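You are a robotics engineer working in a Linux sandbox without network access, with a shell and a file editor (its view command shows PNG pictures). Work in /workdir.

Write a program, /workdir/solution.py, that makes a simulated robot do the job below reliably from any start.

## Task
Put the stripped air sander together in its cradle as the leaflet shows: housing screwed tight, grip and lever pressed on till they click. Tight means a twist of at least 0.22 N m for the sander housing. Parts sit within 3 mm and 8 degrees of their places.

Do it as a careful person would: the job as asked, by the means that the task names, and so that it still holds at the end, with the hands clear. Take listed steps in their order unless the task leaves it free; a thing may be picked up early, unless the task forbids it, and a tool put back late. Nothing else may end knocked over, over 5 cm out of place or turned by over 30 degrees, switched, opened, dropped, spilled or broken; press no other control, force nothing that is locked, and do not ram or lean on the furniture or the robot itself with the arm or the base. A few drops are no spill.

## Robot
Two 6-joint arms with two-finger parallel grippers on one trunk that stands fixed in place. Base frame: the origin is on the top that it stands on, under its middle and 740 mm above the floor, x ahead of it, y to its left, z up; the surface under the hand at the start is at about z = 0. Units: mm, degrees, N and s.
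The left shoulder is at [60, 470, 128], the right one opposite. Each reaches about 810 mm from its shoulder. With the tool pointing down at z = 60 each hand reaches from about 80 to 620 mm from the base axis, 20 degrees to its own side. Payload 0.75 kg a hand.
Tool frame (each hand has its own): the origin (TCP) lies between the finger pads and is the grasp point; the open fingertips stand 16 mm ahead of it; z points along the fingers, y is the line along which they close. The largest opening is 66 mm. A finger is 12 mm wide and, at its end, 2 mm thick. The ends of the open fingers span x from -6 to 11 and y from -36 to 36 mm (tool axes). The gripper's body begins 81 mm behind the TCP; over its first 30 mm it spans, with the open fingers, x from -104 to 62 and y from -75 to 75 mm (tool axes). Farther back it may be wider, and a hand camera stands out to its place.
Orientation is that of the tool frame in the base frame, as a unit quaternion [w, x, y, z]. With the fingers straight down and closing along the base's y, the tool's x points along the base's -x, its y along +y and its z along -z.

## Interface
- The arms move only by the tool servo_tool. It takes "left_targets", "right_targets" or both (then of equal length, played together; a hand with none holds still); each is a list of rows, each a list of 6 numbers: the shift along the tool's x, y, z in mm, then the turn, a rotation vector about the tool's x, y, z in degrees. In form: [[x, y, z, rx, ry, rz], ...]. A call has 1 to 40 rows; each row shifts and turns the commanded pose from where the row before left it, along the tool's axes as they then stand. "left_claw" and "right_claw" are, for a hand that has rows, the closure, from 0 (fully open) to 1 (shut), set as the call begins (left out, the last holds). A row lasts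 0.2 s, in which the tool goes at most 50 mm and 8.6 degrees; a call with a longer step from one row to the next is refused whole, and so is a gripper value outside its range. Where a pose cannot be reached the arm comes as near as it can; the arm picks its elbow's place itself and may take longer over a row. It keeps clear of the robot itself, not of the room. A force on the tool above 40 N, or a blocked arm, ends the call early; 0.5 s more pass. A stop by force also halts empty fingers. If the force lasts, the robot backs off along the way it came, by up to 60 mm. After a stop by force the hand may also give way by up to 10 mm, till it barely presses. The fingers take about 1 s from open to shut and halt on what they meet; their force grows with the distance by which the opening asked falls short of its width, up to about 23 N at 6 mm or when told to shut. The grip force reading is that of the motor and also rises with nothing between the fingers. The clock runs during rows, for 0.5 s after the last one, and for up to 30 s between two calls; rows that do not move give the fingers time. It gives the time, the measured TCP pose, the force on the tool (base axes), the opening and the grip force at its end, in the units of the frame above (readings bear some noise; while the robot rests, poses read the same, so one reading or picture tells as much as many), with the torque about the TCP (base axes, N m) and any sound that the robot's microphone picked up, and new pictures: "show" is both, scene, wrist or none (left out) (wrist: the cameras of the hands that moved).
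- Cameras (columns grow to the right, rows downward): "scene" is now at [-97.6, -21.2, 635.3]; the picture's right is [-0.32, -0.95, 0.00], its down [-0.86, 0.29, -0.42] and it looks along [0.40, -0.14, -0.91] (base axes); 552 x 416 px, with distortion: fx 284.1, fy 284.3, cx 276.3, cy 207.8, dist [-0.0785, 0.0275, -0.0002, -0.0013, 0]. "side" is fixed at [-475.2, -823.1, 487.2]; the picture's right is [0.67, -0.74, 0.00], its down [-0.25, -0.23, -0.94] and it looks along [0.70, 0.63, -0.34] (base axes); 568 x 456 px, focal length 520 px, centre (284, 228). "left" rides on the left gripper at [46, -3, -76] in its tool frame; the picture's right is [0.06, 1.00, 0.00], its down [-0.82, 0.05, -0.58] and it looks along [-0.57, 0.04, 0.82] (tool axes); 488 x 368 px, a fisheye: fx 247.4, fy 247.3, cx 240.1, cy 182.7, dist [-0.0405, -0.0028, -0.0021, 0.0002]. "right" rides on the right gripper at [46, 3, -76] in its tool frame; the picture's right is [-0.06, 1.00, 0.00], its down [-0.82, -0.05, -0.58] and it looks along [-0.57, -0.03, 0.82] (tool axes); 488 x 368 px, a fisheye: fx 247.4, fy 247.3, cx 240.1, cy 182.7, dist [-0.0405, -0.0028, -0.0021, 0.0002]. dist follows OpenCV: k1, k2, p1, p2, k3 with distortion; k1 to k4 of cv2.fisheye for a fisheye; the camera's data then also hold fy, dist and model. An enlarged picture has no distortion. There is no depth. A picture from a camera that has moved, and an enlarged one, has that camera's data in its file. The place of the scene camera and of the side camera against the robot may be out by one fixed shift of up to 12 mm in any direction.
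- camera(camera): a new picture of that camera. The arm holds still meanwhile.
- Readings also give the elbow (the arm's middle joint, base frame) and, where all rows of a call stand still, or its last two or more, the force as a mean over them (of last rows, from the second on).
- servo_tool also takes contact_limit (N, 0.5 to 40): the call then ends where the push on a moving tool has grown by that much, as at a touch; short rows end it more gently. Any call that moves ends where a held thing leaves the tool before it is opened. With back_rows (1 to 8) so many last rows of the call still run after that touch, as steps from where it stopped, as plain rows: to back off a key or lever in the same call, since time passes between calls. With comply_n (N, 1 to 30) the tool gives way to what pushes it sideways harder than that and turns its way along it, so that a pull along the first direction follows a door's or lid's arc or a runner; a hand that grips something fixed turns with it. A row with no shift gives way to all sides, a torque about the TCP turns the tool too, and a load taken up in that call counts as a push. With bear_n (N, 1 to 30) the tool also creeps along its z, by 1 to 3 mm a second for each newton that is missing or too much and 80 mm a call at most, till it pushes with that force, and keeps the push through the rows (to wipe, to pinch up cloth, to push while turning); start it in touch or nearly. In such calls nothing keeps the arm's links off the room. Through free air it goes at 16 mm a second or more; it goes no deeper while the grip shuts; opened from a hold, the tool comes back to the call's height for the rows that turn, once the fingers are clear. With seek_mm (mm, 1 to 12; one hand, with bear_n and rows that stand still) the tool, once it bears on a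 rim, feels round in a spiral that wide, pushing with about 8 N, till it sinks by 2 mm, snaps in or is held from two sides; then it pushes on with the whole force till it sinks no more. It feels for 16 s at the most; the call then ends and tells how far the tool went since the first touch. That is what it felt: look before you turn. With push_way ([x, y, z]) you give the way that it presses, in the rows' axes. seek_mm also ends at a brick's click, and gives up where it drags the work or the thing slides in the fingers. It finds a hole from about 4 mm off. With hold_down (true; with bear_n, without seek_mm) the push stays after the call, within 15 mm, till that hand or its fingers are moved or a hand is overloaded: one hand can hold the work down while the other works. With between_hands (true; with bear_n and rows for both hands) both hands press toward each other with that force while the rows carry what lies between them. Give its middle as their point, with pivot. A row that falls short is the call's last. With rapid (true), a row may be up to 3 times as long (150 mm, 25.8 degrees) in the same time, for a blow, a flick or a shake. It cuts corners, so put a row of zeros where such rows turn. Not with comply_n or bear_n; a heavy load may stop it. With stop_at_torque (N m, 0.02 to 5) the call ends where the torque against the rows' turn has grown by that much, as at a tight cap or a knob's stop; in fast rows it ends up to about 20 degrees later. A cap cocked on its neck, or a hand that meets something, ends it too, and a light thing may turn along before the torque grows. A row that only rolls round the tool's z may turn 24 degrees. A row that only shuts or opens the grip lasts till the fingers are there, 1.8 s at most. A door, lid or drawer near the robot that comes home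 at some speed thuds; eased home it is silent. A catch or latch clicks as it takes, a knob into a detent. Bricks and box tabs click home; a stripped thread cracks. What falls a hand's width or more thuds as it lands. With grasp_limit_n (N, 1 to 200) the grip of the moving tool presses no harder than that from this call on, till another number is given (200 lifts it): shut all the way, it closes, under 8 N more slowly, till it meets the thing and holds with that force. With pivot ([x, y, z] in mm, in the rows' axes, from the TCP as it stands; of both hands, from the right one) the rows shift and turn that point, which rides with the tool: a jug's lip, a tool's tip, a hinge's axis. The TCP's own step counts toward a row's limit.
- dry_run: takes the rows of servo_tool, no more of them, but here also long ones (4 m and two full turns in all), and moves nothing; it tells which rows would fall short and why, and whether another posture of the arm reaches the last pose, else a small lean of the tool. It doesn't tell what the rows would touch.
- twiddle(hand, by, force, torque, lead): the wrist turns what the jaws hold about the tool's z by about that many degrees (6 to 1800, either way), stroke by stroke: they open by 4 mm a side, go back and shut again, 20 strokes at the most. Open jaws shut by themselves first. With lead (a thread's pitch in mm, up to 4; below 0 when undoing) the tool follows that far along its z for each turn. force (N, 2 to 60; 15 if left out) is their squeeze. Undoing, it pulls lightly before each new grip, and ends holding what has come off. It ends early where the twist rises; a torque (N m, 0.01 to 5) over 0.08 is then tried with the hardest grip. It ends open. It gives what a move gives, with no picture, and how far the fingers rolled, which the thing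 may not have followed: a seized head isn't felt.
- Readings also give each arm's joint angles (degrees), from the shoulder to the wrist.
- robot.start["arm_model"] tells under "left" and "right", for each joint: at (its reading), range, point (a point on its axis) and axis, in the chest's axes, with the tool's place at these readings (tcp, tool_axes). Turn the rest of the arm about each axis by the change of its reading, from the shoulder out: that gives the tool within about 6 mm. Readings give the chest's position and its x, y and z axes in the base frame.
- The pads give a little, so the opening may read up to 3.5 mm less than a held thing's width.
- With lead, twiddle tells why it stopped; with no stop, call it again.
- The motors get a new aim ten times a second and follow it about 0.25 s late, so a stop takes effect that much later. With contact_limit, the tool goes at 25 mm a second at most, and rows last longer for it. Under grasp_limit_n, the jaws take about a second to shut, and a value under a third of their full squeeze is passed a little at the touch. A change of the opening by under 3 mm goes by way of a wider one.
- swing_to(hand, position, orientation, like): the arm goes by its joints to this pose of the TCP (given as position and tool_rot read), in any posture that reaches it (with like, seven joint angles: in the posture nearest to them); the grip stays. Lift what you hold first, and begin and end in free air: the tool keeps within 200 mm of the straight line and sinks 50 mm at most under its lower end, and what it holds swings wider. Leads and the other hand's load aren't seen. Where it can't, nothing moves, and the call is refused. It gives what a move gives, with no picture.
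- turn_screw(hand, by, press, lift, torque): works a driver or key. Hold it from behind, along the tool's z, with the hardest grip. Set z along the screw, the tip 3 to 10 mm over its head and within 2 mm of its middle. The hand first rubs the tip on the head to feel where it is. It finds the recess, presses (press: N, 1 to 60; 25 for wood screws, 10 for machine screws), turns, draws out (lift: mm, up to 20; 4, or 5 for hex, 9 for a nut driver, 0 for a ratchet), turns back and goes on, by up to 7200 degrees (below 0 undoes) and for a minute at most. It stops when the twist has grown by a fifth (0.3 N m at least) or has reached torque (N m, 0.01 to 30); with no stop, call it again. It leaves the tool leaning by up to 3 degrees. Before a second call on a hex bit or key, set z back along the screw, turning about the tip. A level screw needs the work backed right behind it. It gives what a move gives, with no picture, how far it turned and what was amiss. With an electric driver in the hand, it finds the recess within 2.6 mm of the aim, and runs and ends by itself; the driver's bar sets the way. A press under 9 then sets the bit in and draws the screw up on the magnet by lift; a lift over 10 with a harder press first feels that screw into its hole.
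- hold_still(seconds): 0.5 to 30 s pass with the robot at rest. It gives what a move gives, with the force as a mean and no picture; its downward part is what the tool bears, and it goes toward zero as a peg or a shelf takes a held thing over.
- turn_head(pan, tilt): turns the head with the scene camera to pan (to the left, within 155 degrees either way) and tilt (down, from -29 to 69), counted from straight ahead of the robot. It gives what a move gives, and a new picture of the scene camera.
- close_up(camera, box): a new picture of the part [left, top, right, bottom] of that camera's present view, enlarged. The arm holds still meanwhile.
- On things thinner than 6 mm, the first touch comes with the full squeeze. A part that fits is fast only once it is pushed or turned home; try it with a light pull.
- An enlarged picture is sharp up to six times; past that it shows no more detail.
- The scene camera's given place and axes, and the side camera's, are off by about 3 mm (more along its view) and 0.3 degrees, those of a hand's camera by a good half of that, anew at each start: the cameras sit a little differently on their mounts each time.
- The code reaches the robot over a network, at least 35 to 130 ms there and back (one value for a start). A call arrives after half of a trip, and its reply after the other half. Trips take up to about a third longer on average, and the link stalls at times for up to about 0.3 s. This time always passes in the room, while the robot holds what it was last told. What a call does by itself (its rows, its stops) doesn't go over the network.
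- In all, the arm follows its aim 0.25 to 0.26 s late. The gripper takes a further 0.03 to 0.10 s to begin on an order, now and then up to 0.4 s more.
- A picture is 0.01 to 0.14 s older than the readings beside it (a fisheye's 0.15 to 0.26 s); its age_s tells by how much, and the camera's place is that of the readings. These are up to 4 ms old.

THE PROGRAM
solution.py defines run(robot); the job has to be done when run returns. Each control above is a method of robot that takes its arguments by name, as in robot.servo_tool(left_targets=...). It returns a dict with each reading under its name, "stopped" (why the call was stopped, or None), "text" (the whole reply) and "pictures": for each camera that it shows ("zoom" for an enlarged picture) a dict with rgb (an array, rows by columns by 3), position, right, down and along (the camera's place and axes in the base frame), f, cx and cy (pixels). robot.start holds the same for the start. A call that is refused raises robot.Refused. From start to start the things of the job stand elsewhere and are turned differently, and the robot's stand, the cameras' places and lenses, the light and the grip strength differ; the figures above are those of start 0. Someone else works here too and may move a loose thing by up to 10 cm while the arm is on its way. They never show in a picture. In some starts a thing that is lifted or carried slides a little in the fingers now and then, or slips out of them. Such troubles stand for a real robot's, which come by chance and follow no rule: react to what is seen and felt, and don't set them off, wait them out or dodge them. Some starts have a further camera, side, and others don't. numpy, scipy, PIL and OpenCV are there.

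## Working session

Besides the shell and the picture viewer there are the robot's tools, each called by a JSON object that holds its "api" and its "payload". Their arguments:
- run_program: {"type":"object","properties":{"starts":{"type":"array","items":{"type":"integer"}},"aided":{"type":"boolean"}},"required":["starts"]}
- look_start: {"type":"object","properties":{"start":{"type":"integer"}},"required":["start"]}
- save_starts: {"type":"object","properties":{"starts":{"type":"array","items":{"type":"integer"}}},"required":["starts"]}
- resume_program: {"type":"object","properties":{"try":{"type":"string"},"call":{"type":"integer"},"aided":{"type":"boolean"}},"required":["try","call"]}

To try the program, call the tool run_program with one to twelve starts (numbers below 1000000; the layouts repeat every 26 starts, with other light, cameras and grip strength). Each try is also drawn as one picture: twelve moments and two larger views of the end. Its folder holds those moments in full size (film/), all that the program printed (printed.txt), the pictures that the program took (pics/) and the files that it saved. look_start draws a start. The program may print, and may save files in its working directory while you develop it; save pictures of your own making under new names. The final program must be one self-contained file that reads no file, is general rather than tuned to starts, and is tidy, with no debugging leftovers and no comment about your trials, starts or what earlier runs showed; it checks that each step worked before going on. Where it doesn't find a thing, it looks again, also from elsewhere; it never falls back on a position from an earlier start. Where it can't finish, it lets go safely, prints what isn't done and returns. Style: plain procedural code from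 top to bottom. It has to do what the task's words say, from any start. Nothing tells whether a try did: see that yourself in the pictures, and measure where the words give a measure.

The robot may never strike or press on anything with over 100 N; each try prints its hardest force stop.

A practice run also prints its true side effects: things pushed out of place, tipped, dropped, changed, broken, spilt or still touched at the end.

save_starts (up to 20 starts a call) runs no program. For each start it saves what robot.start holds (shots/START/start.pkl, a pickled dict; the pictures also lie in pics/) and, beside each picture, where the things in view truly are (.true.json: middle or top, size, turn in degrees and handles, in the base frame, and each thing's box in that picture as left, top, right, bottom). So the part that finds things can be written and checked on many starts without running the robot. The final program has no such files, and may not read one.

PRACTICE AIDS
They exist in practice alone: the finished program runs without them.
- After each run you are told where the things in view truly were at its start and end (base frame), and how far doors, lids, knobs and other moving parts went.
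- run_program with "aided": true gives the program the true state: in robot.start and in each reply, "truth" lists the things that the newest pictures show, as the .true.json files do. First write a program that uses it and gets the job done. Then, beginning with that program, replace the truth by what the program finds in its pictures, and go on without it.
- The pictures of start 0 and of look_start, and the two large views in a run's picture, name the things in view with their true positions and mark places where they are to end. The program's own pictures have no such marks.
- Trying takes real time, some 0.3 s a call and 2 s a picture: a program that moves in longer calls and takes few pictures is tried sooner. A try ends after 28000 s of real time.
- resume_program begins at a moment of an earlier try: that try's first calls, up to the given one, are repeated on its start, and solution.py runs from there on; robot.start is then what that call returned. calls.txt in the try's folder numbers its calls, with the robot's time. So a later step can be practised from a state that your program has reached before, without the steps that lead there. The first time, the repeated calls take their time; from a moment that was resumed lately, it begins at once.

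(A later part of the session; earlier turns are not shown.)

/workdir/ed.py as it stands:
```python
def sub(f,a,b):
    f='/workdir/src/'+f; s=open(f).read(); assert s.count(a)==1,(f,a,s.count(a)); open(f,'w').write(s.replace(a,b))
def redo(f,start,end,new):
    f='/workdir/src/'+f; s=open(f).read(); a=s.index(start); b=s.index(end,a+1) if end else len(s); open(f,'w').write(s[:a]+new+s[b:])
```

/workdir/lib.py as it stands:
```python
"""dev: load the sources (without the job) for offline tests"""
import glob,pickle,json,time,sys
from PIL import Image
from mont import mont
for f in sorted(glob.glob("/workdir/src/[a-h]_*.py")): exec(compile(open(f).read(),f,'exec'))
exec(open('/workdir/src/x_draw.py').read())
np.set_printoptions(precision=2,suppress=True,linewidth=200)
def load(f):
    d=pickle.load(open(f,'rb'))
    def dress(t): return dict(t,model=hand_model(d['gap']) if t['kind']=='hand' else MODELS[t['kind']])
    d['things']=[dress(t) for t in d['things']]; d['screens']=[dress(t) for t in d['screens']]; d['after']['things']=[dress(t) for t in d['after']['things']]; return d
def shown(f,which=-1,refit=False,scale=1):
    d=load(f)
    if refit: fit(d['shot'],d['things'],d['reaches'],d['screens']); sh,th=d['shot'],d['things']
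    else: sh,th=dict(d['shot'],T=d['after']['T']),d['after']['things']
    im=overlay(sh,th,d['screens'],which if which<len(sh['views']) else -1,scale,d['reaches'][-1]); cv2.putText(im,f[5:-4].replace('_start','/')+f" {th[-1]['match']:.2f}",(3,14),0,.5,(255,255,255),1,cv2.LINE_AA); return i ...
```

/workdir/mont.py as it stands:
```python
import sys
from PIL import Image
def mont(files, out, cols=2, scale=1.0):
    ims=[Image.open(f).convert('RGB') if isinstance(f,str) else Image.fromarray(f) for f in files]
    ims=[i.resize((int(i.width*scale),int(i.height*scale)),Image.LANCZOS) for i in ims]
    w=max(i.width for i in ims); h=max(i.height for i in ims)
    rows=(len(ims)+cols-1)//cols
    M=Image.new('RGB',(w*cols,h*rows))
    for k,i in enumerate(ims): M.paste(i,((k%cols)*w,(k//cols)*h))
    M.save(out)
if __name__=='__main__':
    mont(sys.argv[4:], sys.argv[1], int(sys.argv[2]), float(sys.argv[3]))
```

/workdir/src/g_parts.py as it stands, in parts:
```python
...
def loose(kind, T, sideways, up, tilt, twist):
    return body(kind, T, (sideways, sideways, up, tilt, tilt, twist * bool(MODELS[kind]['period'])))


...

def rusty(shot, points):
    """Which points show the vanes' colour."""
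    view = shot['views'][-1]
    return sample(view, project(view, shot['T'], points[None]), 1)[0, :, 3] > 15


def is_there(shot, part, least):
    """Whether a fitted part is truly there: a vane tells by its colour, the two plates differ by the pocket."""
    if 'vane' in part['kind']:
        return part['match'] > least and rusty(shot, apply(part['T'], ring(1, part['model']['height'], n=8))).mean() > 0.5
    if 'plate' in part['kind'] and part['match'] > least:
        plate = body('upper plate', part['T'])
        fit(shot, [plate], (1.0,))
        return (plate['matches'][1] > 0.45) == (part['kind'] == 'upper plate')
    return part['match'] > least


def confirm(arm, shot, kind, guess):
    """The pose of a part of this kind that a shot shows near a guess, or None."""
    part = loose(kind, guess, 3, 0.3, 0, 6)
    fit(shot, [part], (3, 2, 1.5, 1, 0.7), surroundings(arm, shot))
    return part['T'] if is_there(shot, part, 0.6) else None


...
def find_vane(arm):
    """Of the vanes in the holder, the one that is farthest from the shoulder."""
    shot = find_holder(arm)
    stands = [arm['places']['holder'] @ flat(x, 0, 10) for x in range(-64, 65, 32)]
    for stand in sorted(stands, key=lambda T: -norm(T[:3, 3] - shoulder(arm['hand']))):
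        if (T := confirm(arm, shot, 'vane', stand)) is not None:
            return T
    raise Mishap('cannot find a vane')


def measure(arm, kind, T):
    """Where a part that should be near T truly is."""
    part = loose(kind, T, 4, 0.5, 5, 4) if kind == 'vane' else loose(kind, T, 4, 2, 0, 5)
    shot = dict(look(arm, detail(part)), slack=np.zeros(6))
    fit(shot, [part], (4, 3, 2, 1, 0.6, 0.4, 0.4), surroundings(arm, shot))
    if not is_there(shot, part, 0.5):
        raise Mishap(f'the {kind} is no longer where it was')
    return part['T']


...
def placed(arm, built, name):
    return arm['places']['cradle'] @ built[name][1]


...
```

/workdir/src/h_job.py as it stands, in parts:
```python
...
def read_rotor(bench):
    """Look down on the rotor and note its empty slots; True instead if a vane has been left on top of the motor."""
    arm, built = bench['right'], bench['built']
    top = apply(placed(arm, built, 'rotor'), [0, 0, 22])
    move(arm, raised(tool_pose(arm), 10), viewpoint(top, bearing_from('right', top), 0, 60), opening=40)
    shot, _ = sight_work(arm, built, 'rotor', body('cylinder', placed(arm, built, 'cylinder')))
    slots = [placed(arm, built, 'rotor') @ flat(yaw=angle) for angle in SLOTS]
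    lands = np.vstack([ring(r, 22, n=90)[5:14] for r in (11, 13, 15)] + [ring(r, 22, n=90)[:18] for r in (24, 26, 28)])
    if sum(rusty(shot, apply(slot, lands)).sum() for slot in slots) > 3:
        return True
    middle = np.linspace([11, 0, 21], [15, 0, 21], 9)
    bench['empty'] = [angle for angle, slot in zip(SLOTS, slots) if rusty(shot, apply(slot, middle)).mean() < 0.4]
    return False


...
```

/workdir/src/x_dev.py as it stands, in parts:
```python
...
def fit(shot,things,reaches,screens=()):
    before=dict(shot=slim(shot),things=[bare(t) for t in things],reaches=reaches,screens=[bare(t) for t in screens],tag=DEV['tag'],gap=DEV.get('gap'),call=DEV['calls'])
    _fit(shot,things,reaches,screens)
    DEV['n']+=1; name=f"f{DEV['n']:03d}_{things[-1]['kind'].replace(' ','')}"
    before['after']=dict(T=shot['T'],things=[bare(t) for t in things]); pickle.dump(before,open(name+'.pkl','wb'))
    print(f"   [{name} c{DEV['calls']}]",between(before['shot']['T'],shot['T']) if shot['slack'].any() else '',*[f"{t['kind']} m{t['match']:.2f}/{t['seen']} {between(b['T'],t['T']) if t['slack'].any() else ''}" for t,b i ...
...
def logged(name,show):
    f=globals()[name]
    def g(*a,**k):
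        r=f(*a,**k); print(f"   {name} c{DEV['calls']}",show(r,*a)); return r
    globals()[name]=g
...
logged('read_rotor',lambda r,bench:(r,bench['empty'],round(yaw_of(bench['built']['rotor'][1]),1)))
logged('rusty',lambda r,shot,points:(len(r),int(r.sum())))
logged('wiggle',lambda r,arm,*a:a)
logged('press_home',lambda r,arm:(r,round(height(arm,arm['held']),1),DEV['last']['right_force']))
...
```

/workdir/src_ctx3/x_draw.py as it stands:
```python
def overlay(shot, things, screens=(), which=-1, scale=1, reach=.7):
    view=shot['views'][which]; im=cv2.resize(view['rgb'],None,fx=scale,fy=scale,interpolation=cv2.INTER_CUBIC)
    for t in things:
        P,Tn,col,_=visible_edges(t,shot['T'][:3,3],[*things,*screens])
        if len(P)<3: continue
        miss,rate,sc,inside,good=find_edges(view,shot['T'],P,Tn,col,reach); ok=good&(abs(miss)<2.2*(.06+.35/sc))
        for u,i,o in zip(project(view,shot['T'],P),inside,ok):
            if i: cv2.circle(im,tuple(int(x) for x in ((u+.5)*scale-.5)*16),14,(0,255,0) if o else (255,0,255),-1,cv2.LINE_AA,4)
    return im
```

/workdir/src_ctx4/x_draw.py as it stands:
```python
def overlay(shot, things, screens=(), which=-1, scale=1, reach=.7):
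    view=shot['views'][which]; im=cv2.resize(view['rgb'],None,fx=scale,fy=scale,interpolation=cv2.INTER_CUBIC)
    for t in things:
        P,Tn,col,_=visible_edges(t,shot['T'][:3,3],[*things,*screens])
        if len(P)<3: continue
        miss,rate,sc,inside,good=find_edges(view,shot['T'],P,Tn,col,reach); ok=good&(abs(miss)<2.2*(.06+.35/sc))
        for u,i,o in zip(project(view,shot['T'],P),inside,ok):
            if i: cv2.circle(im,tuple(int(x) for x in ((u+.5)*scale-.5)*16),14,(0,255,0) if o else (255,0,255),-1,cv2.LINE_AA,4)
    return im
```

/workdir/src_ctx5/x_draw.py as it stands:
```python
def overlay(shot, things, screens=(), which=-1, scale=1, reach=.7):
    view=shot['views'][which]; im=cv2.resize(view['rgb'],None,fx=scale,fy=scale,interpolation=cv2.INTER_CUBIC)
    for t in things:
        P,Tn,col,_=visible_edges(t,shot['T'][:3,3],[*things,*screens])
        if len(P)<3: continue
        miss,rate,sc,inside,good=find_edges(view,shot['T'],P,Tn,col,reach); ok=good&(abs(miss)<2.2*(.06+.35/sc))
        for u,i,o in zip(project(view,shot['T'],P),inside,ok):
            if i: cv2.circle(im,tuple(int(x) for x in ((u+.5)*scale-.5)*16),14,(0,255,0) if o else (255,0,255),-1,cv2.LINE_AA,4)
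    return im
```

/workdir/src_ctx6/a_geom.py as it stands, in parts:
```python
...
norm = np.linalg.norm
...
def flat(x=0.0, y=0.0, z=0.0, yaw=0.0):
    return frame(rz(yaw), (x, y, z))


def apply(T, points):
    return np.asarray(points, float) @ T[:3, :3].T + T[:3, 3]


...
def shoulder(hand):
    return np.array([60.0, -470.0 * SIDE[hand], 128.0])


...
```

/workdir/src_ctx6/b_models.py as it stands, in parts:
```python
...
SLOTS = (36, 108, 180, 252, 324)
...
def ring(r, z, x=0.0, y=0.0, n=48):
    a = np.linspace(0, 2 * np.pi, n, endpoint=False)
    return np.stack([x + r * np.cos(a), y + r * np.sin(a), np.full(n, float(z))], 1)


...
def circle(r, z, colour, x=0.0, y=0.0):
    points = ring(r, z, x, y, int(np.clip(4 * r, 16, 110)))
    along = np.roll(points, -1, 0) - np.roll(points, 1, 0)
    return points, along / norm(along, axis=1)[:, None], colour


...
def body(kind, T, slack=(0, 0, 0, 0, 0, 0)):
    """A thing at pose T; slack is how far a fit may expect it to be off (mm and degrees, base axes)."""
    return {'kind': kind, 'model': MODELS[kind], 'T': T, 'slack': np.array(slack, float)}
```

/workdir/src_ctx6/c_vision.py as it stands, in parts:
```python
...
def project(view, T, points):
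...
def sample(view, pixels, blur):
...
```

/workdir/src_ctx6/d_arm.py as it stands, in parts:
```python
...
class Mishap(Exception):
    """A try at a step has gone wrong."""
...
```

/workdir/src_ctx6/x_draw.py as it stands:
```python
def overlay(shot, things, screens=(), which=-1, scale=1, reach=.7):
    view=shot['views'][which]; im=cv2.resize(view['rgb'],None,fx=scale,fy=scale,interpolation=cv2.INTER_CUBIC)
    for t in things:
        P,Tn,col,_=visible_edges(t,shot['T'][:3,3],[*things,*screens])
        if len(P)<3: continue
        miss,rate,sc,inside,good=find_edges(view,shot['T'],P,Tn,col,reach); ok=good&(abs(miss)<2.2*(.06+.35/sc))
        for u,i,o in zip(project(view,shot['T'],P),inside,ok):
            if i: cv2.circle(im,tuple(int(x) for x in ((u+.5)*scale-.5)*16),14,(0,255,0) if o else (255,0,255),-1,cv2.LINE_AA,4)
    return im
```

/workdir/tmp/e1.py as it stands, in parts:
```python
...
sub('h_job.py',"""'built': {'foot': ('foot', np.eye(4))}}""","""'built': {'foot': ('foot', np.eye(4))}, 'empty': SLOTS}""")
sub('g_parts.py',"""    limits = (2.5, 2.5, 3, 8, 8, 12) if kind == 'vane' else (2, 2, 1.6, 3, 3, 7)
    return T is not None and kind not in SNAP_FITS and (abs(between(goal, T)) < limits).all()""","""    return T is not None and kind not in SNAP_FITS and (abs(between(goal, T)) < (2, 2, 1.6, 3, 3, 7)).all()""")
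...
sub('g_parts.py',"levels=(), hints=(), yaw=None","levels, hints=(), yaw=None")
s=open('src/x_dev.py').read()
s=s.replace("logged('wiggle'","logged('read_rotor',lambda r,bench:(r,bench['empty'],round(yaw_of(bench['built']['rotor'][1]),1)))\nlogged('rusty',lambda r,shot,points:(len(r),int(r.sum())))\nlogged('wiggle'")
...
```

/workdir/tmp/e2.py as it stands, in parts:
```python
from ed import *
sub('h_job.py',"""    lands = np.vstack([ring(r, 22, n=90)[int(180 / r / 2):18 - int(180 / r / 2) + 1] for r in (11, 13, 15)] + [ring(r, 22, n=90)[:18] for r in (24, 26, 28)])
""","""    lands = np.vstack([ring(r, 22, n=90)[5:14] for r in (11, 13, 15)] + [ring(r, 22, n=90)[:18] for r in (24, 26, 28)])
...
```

View /workdir/tmp/a.png

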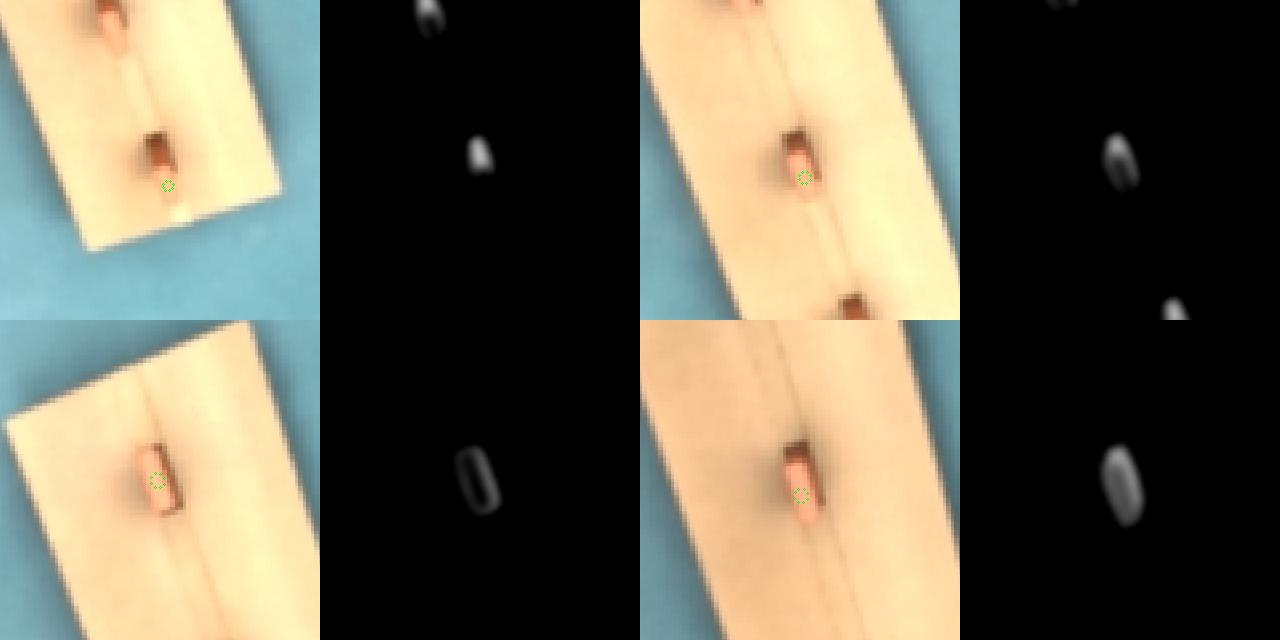

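```bash
cd /workdir && cat > t30.py <<'EOF'
from lib import *
import os
rows=[]
for f in sorted(glob.glob('runs/03[45]_start*/f*_holder.pkl')):
    d=load(f); h=d['after']['things'][-1]
    if h['match']<.7: continue
    shot=dict(d['shot'],T=d['after']['T']); H=h['T']; out=[]
    for x in range(-64,65,32):
        part=loose('vane',H@flat(x,0,10),3,.3,0,6); scr=d['screens']+[body('holder',H)]
        fit(shot,[part],(3,2,1.5,1,.7),scr)
        v=shot['views'][-1]
        P=np.array([[a,b,c] for a in np.arange(-4,4.1,1) for b in (-1.2,0,1.2) for c in (9,12,15,18,21)])
        r=sample(v,project(v,shot['T'],apply(part['T'],P)[None]),1)[0,:,3]
        out.append((part['match'],np.percentile(r,80),r.max()))
    print(f[5:-11].ljust(18),' | '.join(f'{a:.2f} {b:3.0f} {c:3.0f}' for a,b,c in out))
EOF
python3 t30.py | awk 'NR%1==0' | head -120
```

```text
034_start0/f003    0.95  21  24 | 0.88  21  24 | 0.99  21  24 | 0.97  21  25 | 1.00  18  21
034_start0/f007    1.00  40  41 | 1.00  37  38 | 0.99  37  40 | 0.99  36  42 | 1.00  35  42
034_start0/f043    0.99  40  41 | 1.00  38  40 | 0.99  38  40 | 1.00  37  42 | 1.00  36  43
034_start0/f044    0.99  40  41 | 0.99  38  40 | 0.99  38  41 | 1.00  37  42 | 1.00  36  41
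034_start0/f051    0.99  40  41 | 0.99  38  40 | 1.00  37  41 | 1.00  37  40 | 0.05   0   0
034_start0/f059    1.00  40  41 | 0.99  38  40 | 1.00  39  42 | 0.01   0   0 | 0.05   0   0
034_start0/f070    1.00  40  42 | 0.99  38  39 | 0.01   0   3 | 0.01   0   0 | 0.05   0   0
034_start0/f080    0.99  40  41 | 0.05   0   1 | 0.01   0   1 | 0.01   0   0 | 0.05   0   0
034_start1/f003    0.70   7   9 | 0.29   5   6 | 0.79  10  11 | 0.44   6   7 | 0.59   7   9
034_start1/f007    1.00  30  34 | 0.99  29  30 | 1.00  30  31 | 1.00  31  32 | 0.99  31  37
034_start1/f069    0.99  27  31 | 0.79  24  26 | 0.92  25  27 | 0.93  27  33 | 0.92  27  36
034_start1/f070    0.93  28  42 | 0.91  26  29 | 1.00  38  40 | 1.00  35  41 | 0.68  35  39
034_start1/f071    0.93  30  30 | 1.00  29  31 | 0.93  32  35 | 0.95  30  35 | 1.00  29  38
034_start1/f078    0.84  25  29 | 1.00  25  31 | 0.89  27  36 | 0.88  28  38 | 0.05   0   0
034_start1/f086    0.96  30  33 | 1.00  29  32 | 0.95  29  36 | 0.05   0   0 | 0.05   0   0
034_start1/f130    1.00  32  34 | 1.00  31  33 | 0.67  31  34 | 0.04   0   0 | 0.05   0   0
034_start1/f221    1.00  33  35 | 1.00  32  33 | 0.00   0   0 | 0.04   0   0 | 0.05   0   0
034_start1/f231    0.91  30  32 | 0.05   0   0 | 0.04   0   0 | 0.04   0   0 | 0.05   0   0
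034_start1/f242    0.05   0   0 | 0.05   0   0 | 0.01   0   0 | 0.04   0   0 | 0.05   0   0
034_start1/f248    0.05   0   0 | 0.05   0   0 | 0.05   0   0 | 0.04   0   0 | 0.05   0   0
034_start1/f254    0.05   0   0 | 0.05   0   0 | 0.00   0   0 | 0.03   0   0 | 0.05   0   0
034_start1/f260    0.05   0   0 | 0.05   0   0 | 0.00   0   0 | 0.03   0   0 | 0.05   0   0
034_start1/f266    0.05   0   0 | 0.05   0   0 | 0.01   0   0 | 0.04   0   0 | 0.05   0   0
034_start1/f272    0.05   0   0 | 0.05   0   0 | 0.04   0   0 | 0.04   0   0 | 0.05   0   0
034_start10/f003   0.46  11  13 | 0.67  12  15 | 0.66  12  15 | 0.67  13  17 | 0.66  13  17
034_start10/f007   0.99  39  43 | 1.00  39  42 | 0.99  40  42 | 0.99  38  45 | 0.99  38  45
034_start10/f043   0.93  40  42 | 1.00  38  41 | 0.99  38  42 | 1.00  38  44 | 1.00  36  45
034_start10/f044   1.00  39  41 | 1.00  38  40 | 1.00  38  42 | 1.00  38  47 | 1.00  37  45
034_start10/f051   1.00  39  40 | 1.00  38  40 | 1.00  38  41 | 1.00  37  46 | 0.05   0   2
034_start10/f059   0.99  39  40 | 1.00  37  39 | 1.00  38  42 | 0.05   0   3 | 0.05   0   0
034_start10/f103   0.72  39  41 | 1.00  37  40 | 0.75  37  39 | 0.04   0   5 | 0.05   0   2
034_start10/f181   0.91  40  41 | 1.00  38  41 | 0.62  38  39 | 0.04   0   3 | 0.05   0   0
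034_start10/f208   0.65  39  40 | 1.00  38  40 | 0.03   0   1 | 0.03   0   5 | 0.05   0   1
034_start10/f218   0.99  39  41 | 0.05   0   1 | 0.04   0   0 | 0.05   0   2 | 0.05   0   2
034_start11/f003   0.46   9  13 | 0.62  10  13 | 0.59   7  11 | 0.54   7  11 | 0.46   6  11
034_start11/f007   1.00  46  48 | 1.00  47  50 | 1.00  44  46 | 1.00  44  47 | 0.99  42  51
034_start11/f069   0.89  45  49 | 0.83  47  49 | 0.88  43  45 | 0.99  44  48 | 1.00  41  48
034_start11/f070   1.00  49  52 | 0.94  49  52 | 1.00  47  52 | 1.00  46  53 | 0.70  48  56
034_start11/f071   0.89  47  49 | 0.93  44  47 | 0.99  43  47 | 0.92  43  51 | 1.00  42  48
034_start11/f078   0.71  45  48 | 0.99  45  48 | 1.00  44  48 | 0.99  42  48 | 0.21   5   9
034_start11/f086   0.83  45  47 | 0.92  45  46 | 1.00  44  46 | 0.37   7  12 | 0.20   6  11
034_start11/f095   0.83  44  47 | 0.97  44  47 | 0.31   7  12 | 0.31   5   7 | 0.23   7  11
034_start11/f100   0.77  45  48 | 0.99  45  47 | 0.07   7  14 | 0.33   6  11 | 0.15   5   9
034_start11/f105   0.94  46  49 | 1.00  45  47 | 0.29   7  12 | 0.31  10  13 | 0.05   4   7
034_start11/f110   0.88  45  47 | 1.00  45  48 | 0.08   7  10 | 0.13   5   7 | 0.13   5   9
034_start11/f115   0.86  45  49 | 0.85  44  47 | 0.20   8  14 | 0.31   7  10 | 0.20   5   9
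034_start11/f125   0.88  45  47 | 0.12   8  10 | 0.15   8  14 | 0.24   5  10 | 0.05   4   7
034_start11/f130   0.77  46  48 | 0.09   6   8 | 0.27   7  11 | 0.08   4   7 | 0.16   5   9
034_start12/f003   0.11   1   3 | 0.59   6   8 | 0.11   5   7 | 0.11   4   6 | 0.11   3   6
034_start12/f007   1.00  24  25 | 1.00  24  29 | 0.99  25  33 | 0.97  23  31 | 0.93  25  35
034_start12/f043   1.00  25  27 | 0.97  24  28 | 0.97  24  31 | 0.97  24  32 | 0.92  23  33
034_start12/f044   1.00  26  28 | 0.99  23  26 | 0.99  23  31 | 0.97  26  33 | 0.96  25  37
034_start12/f051   1.00  25  27 | 0.96  24  27 | 0.97  24  29 | 0.97  23  34 | 0.05   0   0
034_start12/f059   1.00  26  29 | 0.99  24  30 | 0.97  25  27 | 0.05   0   0 | 0.05   0   0
034_start12/f068   1.00  26  29 | 0.99  24  25 | 0.05   0   0 | 0.05   0   0 | 0.05   0   0
034_start12/f078   1.00  26  28 | 0.05   0   0 | 0.05   0   0 | 0.05   0   0 | 0.05   0   0
034_start2/f003    0.48   9  12 | 0.75   9  12 | 0.66   8  10 | 0.64   8  11 | 0.62   8  11
034_start2/f007    1.00  36  38 | 1.00  34  38 | 1.00  34  37 | 1.00  35  41 | 0.99  35  41
034_start2/f069    1.00  36  38 | 1.00  36  38 | 1.00  36  37 | 0.99  37  42 | 0.99  35  41
034_start2/f070    0.76  37  39 | 1.00  35  39 | 1.00  35  37 | 1.00  35  41 | 0.99  37  44
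034_start2/f077    1.00  36  38 | 1.00  35  38 | 1.00  35  37 | 1.00  35  40 | 0.05   0   0
034_start2/f085    1.00  36  39 | 1.00  35  38 | 1.00  35  37 | 0.01   0   4 | 0.05   0   0
034_start2/f094    1.00  37  40 | 1.00  34  36 | 0.01   0   0 | 0.01   0   4 | 0.05   0   0
034_start2/f104    1.00  37  40 | 0.05   0   0 | 0.04   0   0 | 0.01   0   0 | 0.05   0   2
034_start3/f003    0.67  15  19 | 0.66  15  19 | 0.62  15  19 | 0.62  14  17 | 0.66  16  19
034_start3/f007    1.00  39  40 | 1.00  38  40 | 0.99  38  43 | 0.99  37  43 | 1.00  38  44
034_start3/f043    1.00  39  41 | 1.00  38  39 | 1.00  39  43 | 1.00  38  43 | 1.00  36  42
034_start3/f044    0.99  39  41 | 0.96  38  40 | 1.00  38  40 | 1.00  38  41 | 1.00  37  44
034_start3/f051    1.00  40  41 | 1.00  38  39 | 0.99  38  43 | 1.00  39  43 | 0.05   0   0
034_start3/f059    1.00  39  40 | 1.00  38  39 | 1.00  38  41 | 0.05   0   0 | 0.05   0   0
034_start3/f068    1.00  39  41 | 1.00  38  40 | 0.05   0   0 | 0.05   0   0 | 0.05   0   0
034_start3/f078    0.90  40  41 | 0.05   0   0 | 0.01   0   0 | 0.05   0   0 | 0.05   0   0
034_start5/f003    0.39   8  11 | 0.55   7  10 | 0.61   9  12 | 0.54   7  10 | 0.58   9  13
034_start5/f007    1.00  38  40 | 1.00  36  38 | 0.99  37  38 | 1.00  37  40 | 0.99  36  40
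034_start5/f043    1.00  37  38 | 1.00  35  37 | 1.00  35  37 | 1.00  37  40 | 1.00  35  40
034_start5/f044    0.99  37  38 | 1.00  35  37 | 1.00  35  37 | 1.00  36  39 | 1.00  34  39
034_start5/f051    1.00  37  38 | 1.00  35  37 | 1.00  35  37 | 0.99  36  39 | 0.05   0   0
034_start5/f059    0.99  36  37 | 1.00  37  39 | 1.00  36  38 | 0.01   0   0 | 0.05   0   0
034_start5/f103    1.00  37  38 | 1.00  35  36 | 0.55  35  37 | 0.03   0   0 | 0.05   0   0
034_start5/f186    1.00  37  38 | 1.00  36  37 | 0.55  36  38 | 0.01   0   0 | 0.05   0   0
034_start5/f258    0.99  37  39 | 1.00  36  37 | 0.68  35  37 | 0.01   0   0 | 0.05   0   0
034_start5/f366    1.00  37  38 | 1.00  35  36 | 0.66  35  36 | 0.01   0   0 | 0.05   0   0
034_start5/f434    1.00  37  38 | 1.00  35  38 | 0.03   0   0 | 0.01   0   0 | 0.05   0   0
034_start6/f003    0.80  10  13 | 0.45   9  11 | 0.67   9  12 | 0.59   9  11 | 0.11   3   5
034_start6/f007    1.00  35  37 | 1.00  32  34 | 1.00  33  40 | 1.00  32  39 | 0.99  34  44
034_start6/f047    0.75  33  41 | 1.00  30  34 | 1.00  33  35 | 1.00  32  40 | 1.00  32  43
034_start6/f048    0.80  33  35 | 1.00  31  36 | 1.00  33  40 | 0.99  32  44 | 1.00  32  40
034_start6/f055    0.79  34  35 | 1.00  30  34 | 1.00  32  40 | 0.99  33  42 | 0.05   0   5
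034_start6/f063    0.78  33  35 | 1.00  31  36 | 1.00  32  37 | 0.05   0   4 | 0.05   0   4
034_start6/f072    0.71  33  35 | 1.00  32  35 | 0.00   0   0 | 0.05   0   6 | 0.12   0   7
034_start6/f082    0.79  33  35 | 0.05   0   2 | 0.00   0   1 | 0.05   0   6 | 0.05   0   4
034_start7/f003    0.05   3   5 | 0.05   1   1 | 0.33   5   8 | 0.00   3   4 | 0.05   4   6
034_start7/f007    1.00  33  35 | 1.00  32  36 | 1.00  33  36 | 1.00  33  36 | 0.99  32  35
034_start7/f047    1.00  32  34 | 1.00  33  35 | 0.99  32  35 | 0.99  33  36 | 0.99  33  39
034_start7/f048    1.00  33  34 | 1.00  32  36 | 1.00  32  34 | 1.00  33  36 | 0.99  33  37
034_start7/f055    1.00  33  37 | 1.00  33  37 | 0.99  33  34 | 0.99  32  34 | 0.05   0   0
034_start7/f063    1.00  33  35 | 1.00  31  35 | 0.99  33  35 | 0.01   0   0 | 0.05   0   0
034_start7/f107    1.00  33  36 | 1.00  32  36 | 0.04   0  10 | 0.01   0   0 | 0.05   0   0
034_start7/f152    1.00  34  37 | 0.70  36  39 | 0.08   0  10 | 0.01   0   0 | 0.04   0   0
034_start7/f222    1.00  33  37 | 0.26  29  33 | 0.09   0   6 | 0.03   0   0 | 0.04   0   0
034_start7/f270    1.00  33  36 | 0.18  29  32 | 0.05   0  18 | 0.04   0   0 | 0.04   0   0
034_start7/f316    0.09  34  35 | 0.00  24  32 | 0.03   0  19 | 0.01   0   0 | 0.04   0   0
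034_start8/f003    0.75   7   8 | 0.74   7   9 | 0.11   5   6 | 0.25   6   7 | 0.16   5   7
034_start8/f007    1.00  41  43 | 1.00  40  42 | 0.99  38  43 | 1.00  39  43 | 1.00  37  45
034_start8/f084    0.76  41  43 | 0.94  39  40 | 1.00  39  40 | 1.00  38  41 | 1.00  36  45
034_start8/f085    0.71  42  43 | 0.94  39  41 | 0.89  39  43 | 1.00  37  45 | 1.00  35  44
034_start8/f138    0.69  40  42 | 0.90  40  41 | 0.97  39  40 | 0.99  38  44 | 0.04   0   3
034_start8/f146    0.90  41  42 | 0.96  39  40 | 0.96  37  40 | 0.04   0   3 | 0.04   1   4
034_start8/f155    0.79  41  42 | 0.88  39  40 | 0.05   1   2 | 0.05   0   4 | 0.05   0   2
034_start8/f165    0.83  41  44 | 0.05   2   3 | 0.06   3   6 | 0.12   3   4 | 0.04   0   1
034_start9/f003    0.83  13  14 | 0.91  12  13 | 0.89  16  18 | 0.92  15  16 | 0.92  12  13
034_start9/f007    1.00  42  47 | 1.00  41  44 | 0.99  43  46 | 1.00  43  46 | 0.99  41  48
034_start9/f043    1.00  42  44 | 1.00  41  46 | 0.99  43  48 | 1.00  41  45 | 1.00  41  47
034_start9/f044    1.00  42  46 | 1.00  41  45 | 1.00  42  45 | 0.99  42  45 | 1.00  42  45
034_start9/f051    1.00  43  46 | 1.00  43  46 | 1.00  42  47 | 1.00  43  48 | 0.05   0   5
034_start9/f059    1.00  43  46 | 1.00  42  46 | 0.99  42  45 | 0.03   0   3 | 0.05   0   1
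034_start9/f068    1.00  42  46 | 1.00  42  47 | 0.12   1   8 | 0.03   0   2 | 0.05   0   6
034_start9/f078    1.00  43  48 | 0.07   0   4 | 0.04   0   3 | 0.03   0   2 | 0.05   0   2
035_start1/f001    0.82  15  17 | 0.75  13  18 | 0.61  19  31 | 0.51  21  34 | 0.54  24  37
035_start1/f007    0.86  21  26 | 0.83  15  29 | 0.75  22  35 | 0.66  26  38 | 0.59  26  38
```

```bash
cd /workdir && cat > t31.py <<'EOF'
from lib import *
for f in sorted(glob.glob('runs/034_start1/f*_holder.pkl'))[:9]+sorted(glob.glob('runs/035_start1/f*_holder.pkl')):
    d=load(f); H=d['after']['things'][-1]['T']; T=d['after']['T']
    P=apply(H,[[x,y,16] for x in range(-70,71,10) for y in (-12,12)])
    print(f[5:-11],[ (v['rgb'].reshape(-1,3).mean(0).round(), sample(v,project(v,T,P[None]),1)[0,:,:3].mean(0).round()) for v in d['shot']['views']], T[:3,3].round())
EOF
python3 t31.py | sed 's/array//g; s/, dtype=float32//g'
```

```text
034_start1/f003 [(([118., 133., 134.]), ([195., 162., 122.]))] [-91. -12. 638.]
034_start1/f007 [(([115., 131., 130.]), ([247., 202., 152.])), (([109., 133., 134.]), ([232., 186., 138.]))] [  82. -315.  251.]
034_start1/f069 [(([112., 127., 126.]), ([244., 197., 148.])), (([114., 140., 142.]), ([245., 198., 148.]))] [  84. -326.  268.]
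034_start1/f070 [(([104., 121., 118.]), ([225., 181., 133.])), (([107., 127., 125.]), ([220., 176., 129.]))] [  95. -328.  126.]
034_start1/f071 [(([112., 127., 126.]), ([244., 198., 148.])), (([105., 130., 132.]), ([232., 186., 139.]))] [  85. -326.  269.]
034_start1/f078 [(([116., 131., 131.]), ([249., 208., 157.])), (([123., 154., 156.]), ([250., 211., 158.]))] [  77. -333.  262.]
034_start1/f086 [(([119., 136., 136.]), ([253., 217., 164.])), (([114., 142., 144.]), ([243., 197., 147.]))] [  78. -333.  263.]
034_start1/f130 [(([109., 124., 123.]), ([243., 198., 149.])), (([110., 137., 139.]), ([236., 190., 142.]))] [  76. -335.  261.]
034_start1/f221 [(([117., 133., 133.]), ([252., 214., 161.])), (([106., 133., 134.]), ([230., 185., 138.]))] [  76. -336.  262.]
035_start1/f001 [(([124., 143., 142.]), ([255., 222., 167.])), (([132., 165., 167.]), ([255., 234., 177.]))] [  84. -326.  269.]
035_start1/f007 [(([123., 141., 141.]), ([254., 221., 167.])), (([133., 168., 169.]), ([255., 227., 172.]))] [  77. -332.  260.]
035_start1/f013 [(([118., 134., 134.]), ([251., 211., 159.])), (([126., 157., 159.]), ([252., 213., 161.]))] [  78. -333.  262.]
035_start1/f021 [(([127., 146., 146.]), ([255., 232., 175.])), (([125., 156., 157.]), ([252., 213., 161.]))] [  78. -336.  261.]
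035_start1/f030 [(([120., 137., 137.]), ([254., 218., 165.])), (([122., 152., 154.]), ([250., 208., 157.]))] [  77. -333.  262.]
035_start1/f037 [(([121., 139., 138.]), ([255., 222., 168.])), (([119., 149., 150.]), ([249., 206., 155.]))] [  76. -335.  263.]
035_start1/f047 [(([117., 133., 133.]), ([254., 216., 162.])), (([119., 148., 149.]), ([248., 205., 155.]))] [  76. -334.  259.]
035_start1/f053 [(([115., 130., 129.]), ([251., 210., 158.])), (([127., 159., 160.]), ([254., 221., 167.]))] [  75. -336.  259.]
035_start1/f059 [(([124., 143., 143.]), ([255., 231., 175.])), (([132., 167., 169.]), ([255., 231., 175.]))] [  75. -333.  261.]
035_start1/f065 [(([118., 134., 134.]), ([254., 216., 163.])), (([120., 150., 152.]), ([251., 209., 158.]))] [  75. -334.  262.]
035_start1/f071 [(([124., 142., 142.]), ([255., 230., 173.])), (([123., 153., 155.]), ([252., 212., 160.]))] [  75. -333.  260.]
035_start1/f077 [(([115., 131., 130.]), ([253., 211., 159.])), (([127., 160., 162.]), ([255., 221., 167.]))] [  76. -332.  261.]
```

```bash
cd /workdir && cat > t32.py <<'EOF'
from lib import *
ims=[]
for f in sys.argv[1:]:
    d=load(f); v=d['shot']['views'][-1]; T=d['after']['T']; R=d['after']['things'][-1]['T']
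    im=v['rgb'].copy(); out=[]
    lands = np.vstack([ring(r, 22, n=90)[5:14] for r in (11, 13, 15)] + [ring(r, 22, n=90)[:18] for r in (24, 26, 28)])
    middle = np.linspace([11, 0, 21], [15, 0, 21], 9); L=[]
    for a in SLOTS:
        for P in lands,middle:
            p=project(v,T,apply(R@flat(yaw=a),P)); s=sample(v,p[None],1)[0]
            for q in p: cv2.circle(im,tuple(q.round().astype(int).tolist()),1,(0,255,0))
            if P is middle: out.append(np.median(s,0).round())
            else: L.append(s)
    L=np.vstack(L); print(f[5:],*out,'lands max rust',L[:,3].max().round(),'max R-G',(L[:,0]-L[:,1]).max().round()); ims.append(im)
mont(ims,'tmp/a.png',3,.9)
EOF
grep -B12 read_rotor runs/035_start1/printed.txt | grep -o 'f[0-9]*_rotor' | tr '\n' ' '; python3 t32.py runs/035_start1/f0{20,29,36}_rotor.pkl
```

```text
f020_rotor f029_rotor f036_rotor f046_rotor 035_start1/f020_rotor.pkl [39. 37. 36.  0.] [31. 23.  6.  0.] [20. 14.  7.  0.] [38. 35. 34.  0.] [247. 147. 107.  38.] lands max rust 0.0 max R-G 38.0
035_start1/f029_rotor.pkl [216. 124.  89.  41.] [41. 32.  9.  0.] [22. 16.  5.  0.] [34. 32. 31.  0.] [238. 140. 103.  38.] lands max rust 0.0 max R-G 36.0
035_start1/f036_rotor.pkl [217. 125.  90.  41.] [45. 34.  7.  0.] [28. 21. 10.  0.] [233. 139. 103.  38.] [243. 144. 105.  39.] lands max rust 0.0 max R-G 35.0
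```

View /workdir/tmp/a.png

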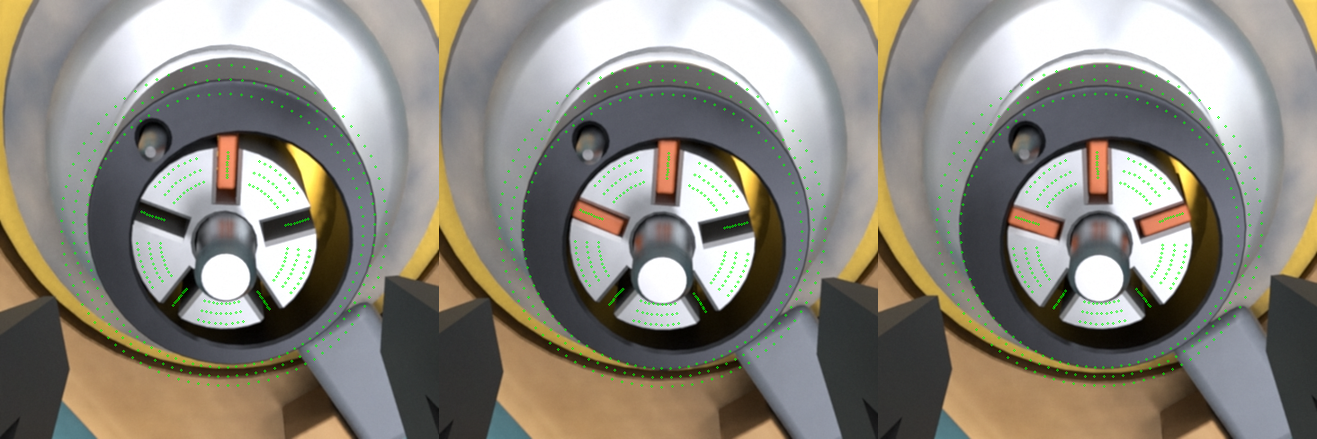

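```bash
cd /workdir && cat > tmp/e3.py <<'EOF'
from ed import *
redo('g_parts.py','def rusty(','    if \'plate\' in part','''def rust_at(shot, T, points):
    """How much of the vanes' colour a shot shows at points of a thing at T."""
    view = shot['views'][-1]
    return sample(view, project(view, shot['T'], apply(T, points)[None]), 1)[0, :, 3]


def shows_vane(shot, T):
    """Bright light can bleach a vane's top, so its sides count as well."""
    return np.percentile(rust_at(shot, T, list(itertools.product(range(-4, 5), (-1.2, 0, 1.2), range(9, 22, 3)))), 80) > 12


def is_there(shot, part, least):
    """Whether a fitted part is truly there: a vane tells by its colour, the two plates differ by the pocket."""
    if part['kind'] == 'vane':
        return part['match'] > least and shows_vane(shot, part['T'])
''')
sub('g_parts.py',"""        if (T := confirm(arm, shot, 'vane', stand)) is not None:
            return T
""","""        if shows_vane(shot, stand):
            return stand
""")
redo('h_job.py',"    slots = [placed(arm, built, 'rotor')","    return False","""    slots = {angle: placed(arm, built, 'rotor') @ flat(yaw=angle) for angle in SLOTS}
    lands = np.vstack([ring(r, 22, n=90)[5:14] for r in (11, 13, 15)] + [ring(23.7, 22, n=90)[:18]])
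    if sum((rust_at(shot, T, lands) > 15).sum() for T in slots.values()) > 3:
        return True
    middle = np.linspace([11, 0, 21], [15, 0, 21], 9)
    bench['empty'] = [angle for angle, T in slots.items() if np.median(rust_at(shot, T, middle)) < 7]
""")
s=open('src/x_dev.py').read()
s=s.replace("logged('rusty',lambda r,shot,points:(len(r),int(r.sum())))\n","")
open('src/x_dev.py','w').write(s)
EOF
PYTHONPATH=. python3 tmp/e3.py && cat > t30.py <<'EOF'
from lib import *
hi,lo=[],[]
for f in sorted(glob.glob('runs/03[45]_start*/f*_holder.pkl')):
    d=load(f); h=d['after']['things'][-1]
    if h['match']<.7 or 'f003' in f: continue
    shot=dict(d['shot'],T=d['after']['T']); H=h['T']
    r=[np.percentile(rust_at(shot,H@flat(x,0,10),list(itertools.product(range(-4,5),(-1.2,0,1.2),range(9,22,3)))),80) for x in range(-64,65,32)]
    if any(8<v<22 for v in r): print(f[5:-11],np.round(r))
EOF
python3 t30.py
```

```text
034_start11/f086 [46. 45. 44.  9.  6.]
034_start11/f095 [45. 44.  8.  6.  7.]
034_start11/f105 [46. 45.  7. 10.  4.]
034_start11/f115 [45. 44.  8.  8.  6.]
034_start11/f130 [46.  5.  8.  5.  6.]
035_start1/f001 [15. 13. 19. 21. 26.]
035_start1/f007 [22. 21. 22. 27. 28.]
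```

```bash
cd /workdir && cat > tmp/e4.py <<'EOF'
from ed import *
redo('g_parts.py','def shows_vane(','def is_there','''def vane_rust(shot, T):
    """Bright light can bleach a vane's top, so its sides count as well."""
    return np.percentile(rust_at(shot, T, list(itertools.product(range(-4, 5), (-1.2, 0, 1.2), range(9, 22, 3)))), 80)


''')
sub('g_parts.py',"shows_vane(shot, part['T'])","vane_rust(shot, part['T']) > 12")
redo('g_parts.py',"    for stand in sorted(stands","def measure","""    least = max(12, *(vane_rust(shot, T) / 2 for T in stands))
    for stand in sorted(stands, key=lambda T: -norm(T[:3, 3] - shoulder(arm['hand']))):
        if vane_rust(shot, stand) > least:
            return stand
    raise Mishap('cannot find a vane')


""")
EOF
PYTHONPATH=. python3 tmp/e4.py && python3 build.py
```

```text
1433 lines
```

{"api": "run_program", "payload": {"starts": [27,30,31,33,34,36,37,26,28,29,32,35]}}

```text
start 27: the program ran to its end; ended at 955 s after 654 calls; force stops 0; side effects: none; picture: runs/036_start27/film.png
truly, at the start (base frame, mm): ball bearing middle [279.0, 74.0, 22.0], turned -77.0 degrees; ball bearing middle [262.0, 152.0, 22.0], turned -77.0 degrees; bronze end plate middle [244.0, 230.0, 23.0], turned -47.0 degrees; motor cylinder middle [340.0, 170.0, 29.0], turned -52.0 degrees; slotted rotor middle [357.0, 92.0, 29.0], turned -67.0 degrees; bronze end plate middle [322.0, 248.0, 23.0], turned -117.0 degrees; sander housing middle [358.0, -322.0, 32.0], turned -59.0 degrees; palm grip middle [304.0, -483.0, 24.0], turned -88.0 degrees; paddle lever middle [236.0, -484.0, 36.0], turned -88.0 degrees; lever rest middle [274.0, -484.0, 28.0], turned -88.0 degrees; leaflet middle [593.0, -390.0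, 133.0], turned -104.0 degrees; vane holder middle [93.0, -295.0, 9.0], turned -86.0 degrees; sander foot middle [270.0, -88.0, 47.0], turned -90.0 degrees; motor parts board middle [301.0, 161.0, 9.0], turned -77.0 degrees
truly, at the end (base frame, mm): ball bearing middle [269.0, -101.0, 88.0], turned -85.0 degrees; ball bearing middle [269.0, -101.0, 48.0], turned -90.0 degrees; bronze end plate middle [269.0, -100.0, 53.0], turned -91.0 degrees; motor cylinder middle [268.0, -101.0, 68.0], turned -88.0 degrees; slotted rotor middle [269.0, -101.0, 68.0], turned -93.0 degrees; bronze end plate middle [269.0, -101.0, 84.0], turned -90.0 degrees; sander housing middle [268.0, -129.0, 72.0], turned -93.0 degrees; palm grip middle [269.0, -101.0, 108.0], turned -61.0 degrees; paddle lever middle [268.0, -121.0, 100.0], turned -92.0 degrees; lever rest middle [273.0, -484.0, 28.0], turned -88.0 degrees; leaflet middle [593.0, -390.0, 133.0], turned -104.0 degrees; motor parts board middle [301.0, 161.0, 9.0], turned -77.0 degrees; vane holder middle [89.0, -264.0, 9.0], turned -86.0 degrees
                                                                                                                                                                                                                                                                                                                                                                                                                                                                                                                                                                                                                                                                                                                                                                                                                                                                                                                                                                                                                                                                                                                                                                                                                                                                                                                                        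                                                                                                                                                                                                                                                                                                                                                                                                                                                                                                                                                                                                                                                                                                                                                                                                                                                                                                                                                                                                                                                                                                                                                                                                                                              
real 1575 |

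start 30: the program ran to its end; ended at 965 s after 702 calls; force stops 0; side effects: none; picture: runs/036_start30/film.png
truly, at the start (base frame, mm): ball bearing middle [284.0, 137.0, 22.0], turned -80.0 degrees; ball bearing middle [270.0, 216.0, 22.0], turned -80.0 degrees; bronze end plate middle [256.0, 295.0, 23.0], turned -50.0 degrees; motor cylinder middle [349.0, 230.0, 29.0], turned -55.0 degrees; slotted rotor middle [363.0, 151.0, 29.0], turned -70.0 degrees; bronze end plate middle [335.0, 309.0, 23.0], turned -120.0 degrees; rotor vane middle [178.0, -194.0, 21.0], turned -96.0 degrees; rotor vane middle [175.0, -226.0, 21.0], turned -96.0 degrees; rotor vane middle [171.0, -258.0, 21.0], turned -96.0 degrees; rotor vane middle [168.0, -290.0, 21.0], turned -96.0 degrees; rotor vane middle [165.0, -321.0, 21.0], turned -96.0 degrees; sander housing middle [313.0, -280.0, 32.0], turned -84.0 degrees; palm grip middle [280.0, -482.0, 24.0], turned -125.0 degrees; paddle lever middle [224.0, -443.0, 36.0], turned -125.0 degrees; sander foot middle [270.0, -38.0, 47.0], turned -90.0 degrees; leaflet middle [513.0, -427.0, 133.0], turned -98.0 degrees
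truly, at the end (base frame, mm): ball bearing middle [269.0, -51.0, 88.0], turned -90.0 degrees; ball bearing middle [269.0, -51.0, 48.0], turned -98.0 degrees; bronze end plate middle [270.0, -51.0, 53.0], turned -93.0 degrees; motor cylinder middle [269.0, -51.0, 68.0], turned -90.0 degrees; slotted rotor middle [269.0, -51.0, 68.0], turned -91.0 degrees; bronze end plate middle [269.0, -51.0, 84.0], turned -90.0 degrees; sander housing middle [268.0, -79.0, 72.0], turned -92.0 degrees; palm grip middle [269.0, -51.0, 108.0], turned 3.0 degrees; paddle lever middle [268.0, -71.0, 100.0], turned -92.0 degrees; lever rest middle [287.0, -468.0, 28.0], turned -126.0 degrees; leaflet middle [513.0, -427.0, 133.0], turned -98.0 degrees; motor parts board middle [310.0, 223.0, 9.0], turned -80.0 degrees; vane holder middle [170.0, -261.0, 9.0], turned -96.0 degrees
                                                                                                                                                                                                                                                                                                                                                                                                                                                                                                                                                                                                                                                                                                                                                                                                                                                                                                                                                                                                                                                                                                                                                                                                                                                                                                                                                                                                                                                                                                                                                                                   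                                                                                                                                                                                                                                                                                                                                                                                                                                                                                                                                                                                                                                                                                                                                                                                                                                                                                                                                                                                                   
real 1606 |

start 31: the program ran to its end; ended at 1010 s after 703 calls; force stops 0; side effects: none; picture: runs/036_start31/film.png
truly, at the start (base frame, mm): ball bearing middle [236.0, 114.0, 22.0], turned -110.0 degrees; ball bearing middle [264.0, 189.0, 22.0], turned -110.0 degrees; bronze end plate middle [292.0, 264.0, 23.0], turned -80.0 degrees; motor cylinder middle [339.0, 161.0, 29.0], turned -85.0 degrees; slotted rotor middle [311.0, 86.0, 29.0], turned -100.0 degrees; bronze end plate middle [367.0, 236.0, 23.0], turned -150.0 degrees; rotor vane middle [271.0, -219.0, 21.0], turned -110.0 degrees; rotor vane middle [260.0, -249.0, 21.0], turned -110.0 degrees; rotor vane middle [249.0, -279.0, 21.0], turned -110.0 degrees; rotor vane middle [239.0, -309.0, 21.0], turned -110.0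 degrees; rotor vane middle [228.0, -339.0, 21.0], turned -110.0 degrees; sander housing middle [361.0, -199.0, 32.0], turned -75.0 degrees; palm grip middle [296.0, -464.0, 24.0], turned -94.0 degrees; paddle lever middle [228.0, -459.0, 36.0], turned -94.0 degrees; sander foot middle [220.0, -88.0, 47.0], turned -90.0 degrees; leaflet middle [528.0, -495.0, 133.0], turned -89.0 degrees
truly, at the end (base frame, mm): ball bearing middle [219.0, -101.0, 88.0], turned -121.0 degrees; ball bearing middle [219.0, -101.0, 48.0], turned -130.0 degrees; bronze end plate middle [219.0, -101.0, 53.0], turned -91.0 degrees; motor cylinder middle [219.0, -101.0, 68.0], turned -91.0 degrees; slotted rotor middle [219.0, -101.0, 68.0], turned -89.0 degrees; bronze end plate middle [219.0, -100.0, 84.0], turned -90.0 degrees; rotor vane middle [212.0, -111.0, 68.0], turned -123.0 degrees; rotor vane middle [227.0, -111.0, 68.0], turned 129.0 degrees; rotor vane middle [232.0, -97.0, 68.0], turned -159.0 degrees; sander housing middle [220.0, -129.0, 72.0], turned -88.0 degrees; palm grip middle [219.0, -101.0, 108.0], turned 7.0 degrees; paddle lever middle [220.0, -121.0, 100.0], turned -88.0 degrees; lever rest middle [278.0, -466.0, 28.0], turned -95.0 degrees; leaflet middle [528.0, -495.0, 133.0], turned -89.0 degrees; vane holder middle [248.0, -282.0, 9.0], turned -110.0 degrees; motor parts board middle [301.0, 175.0, 9.0], turned -110.0 degrees
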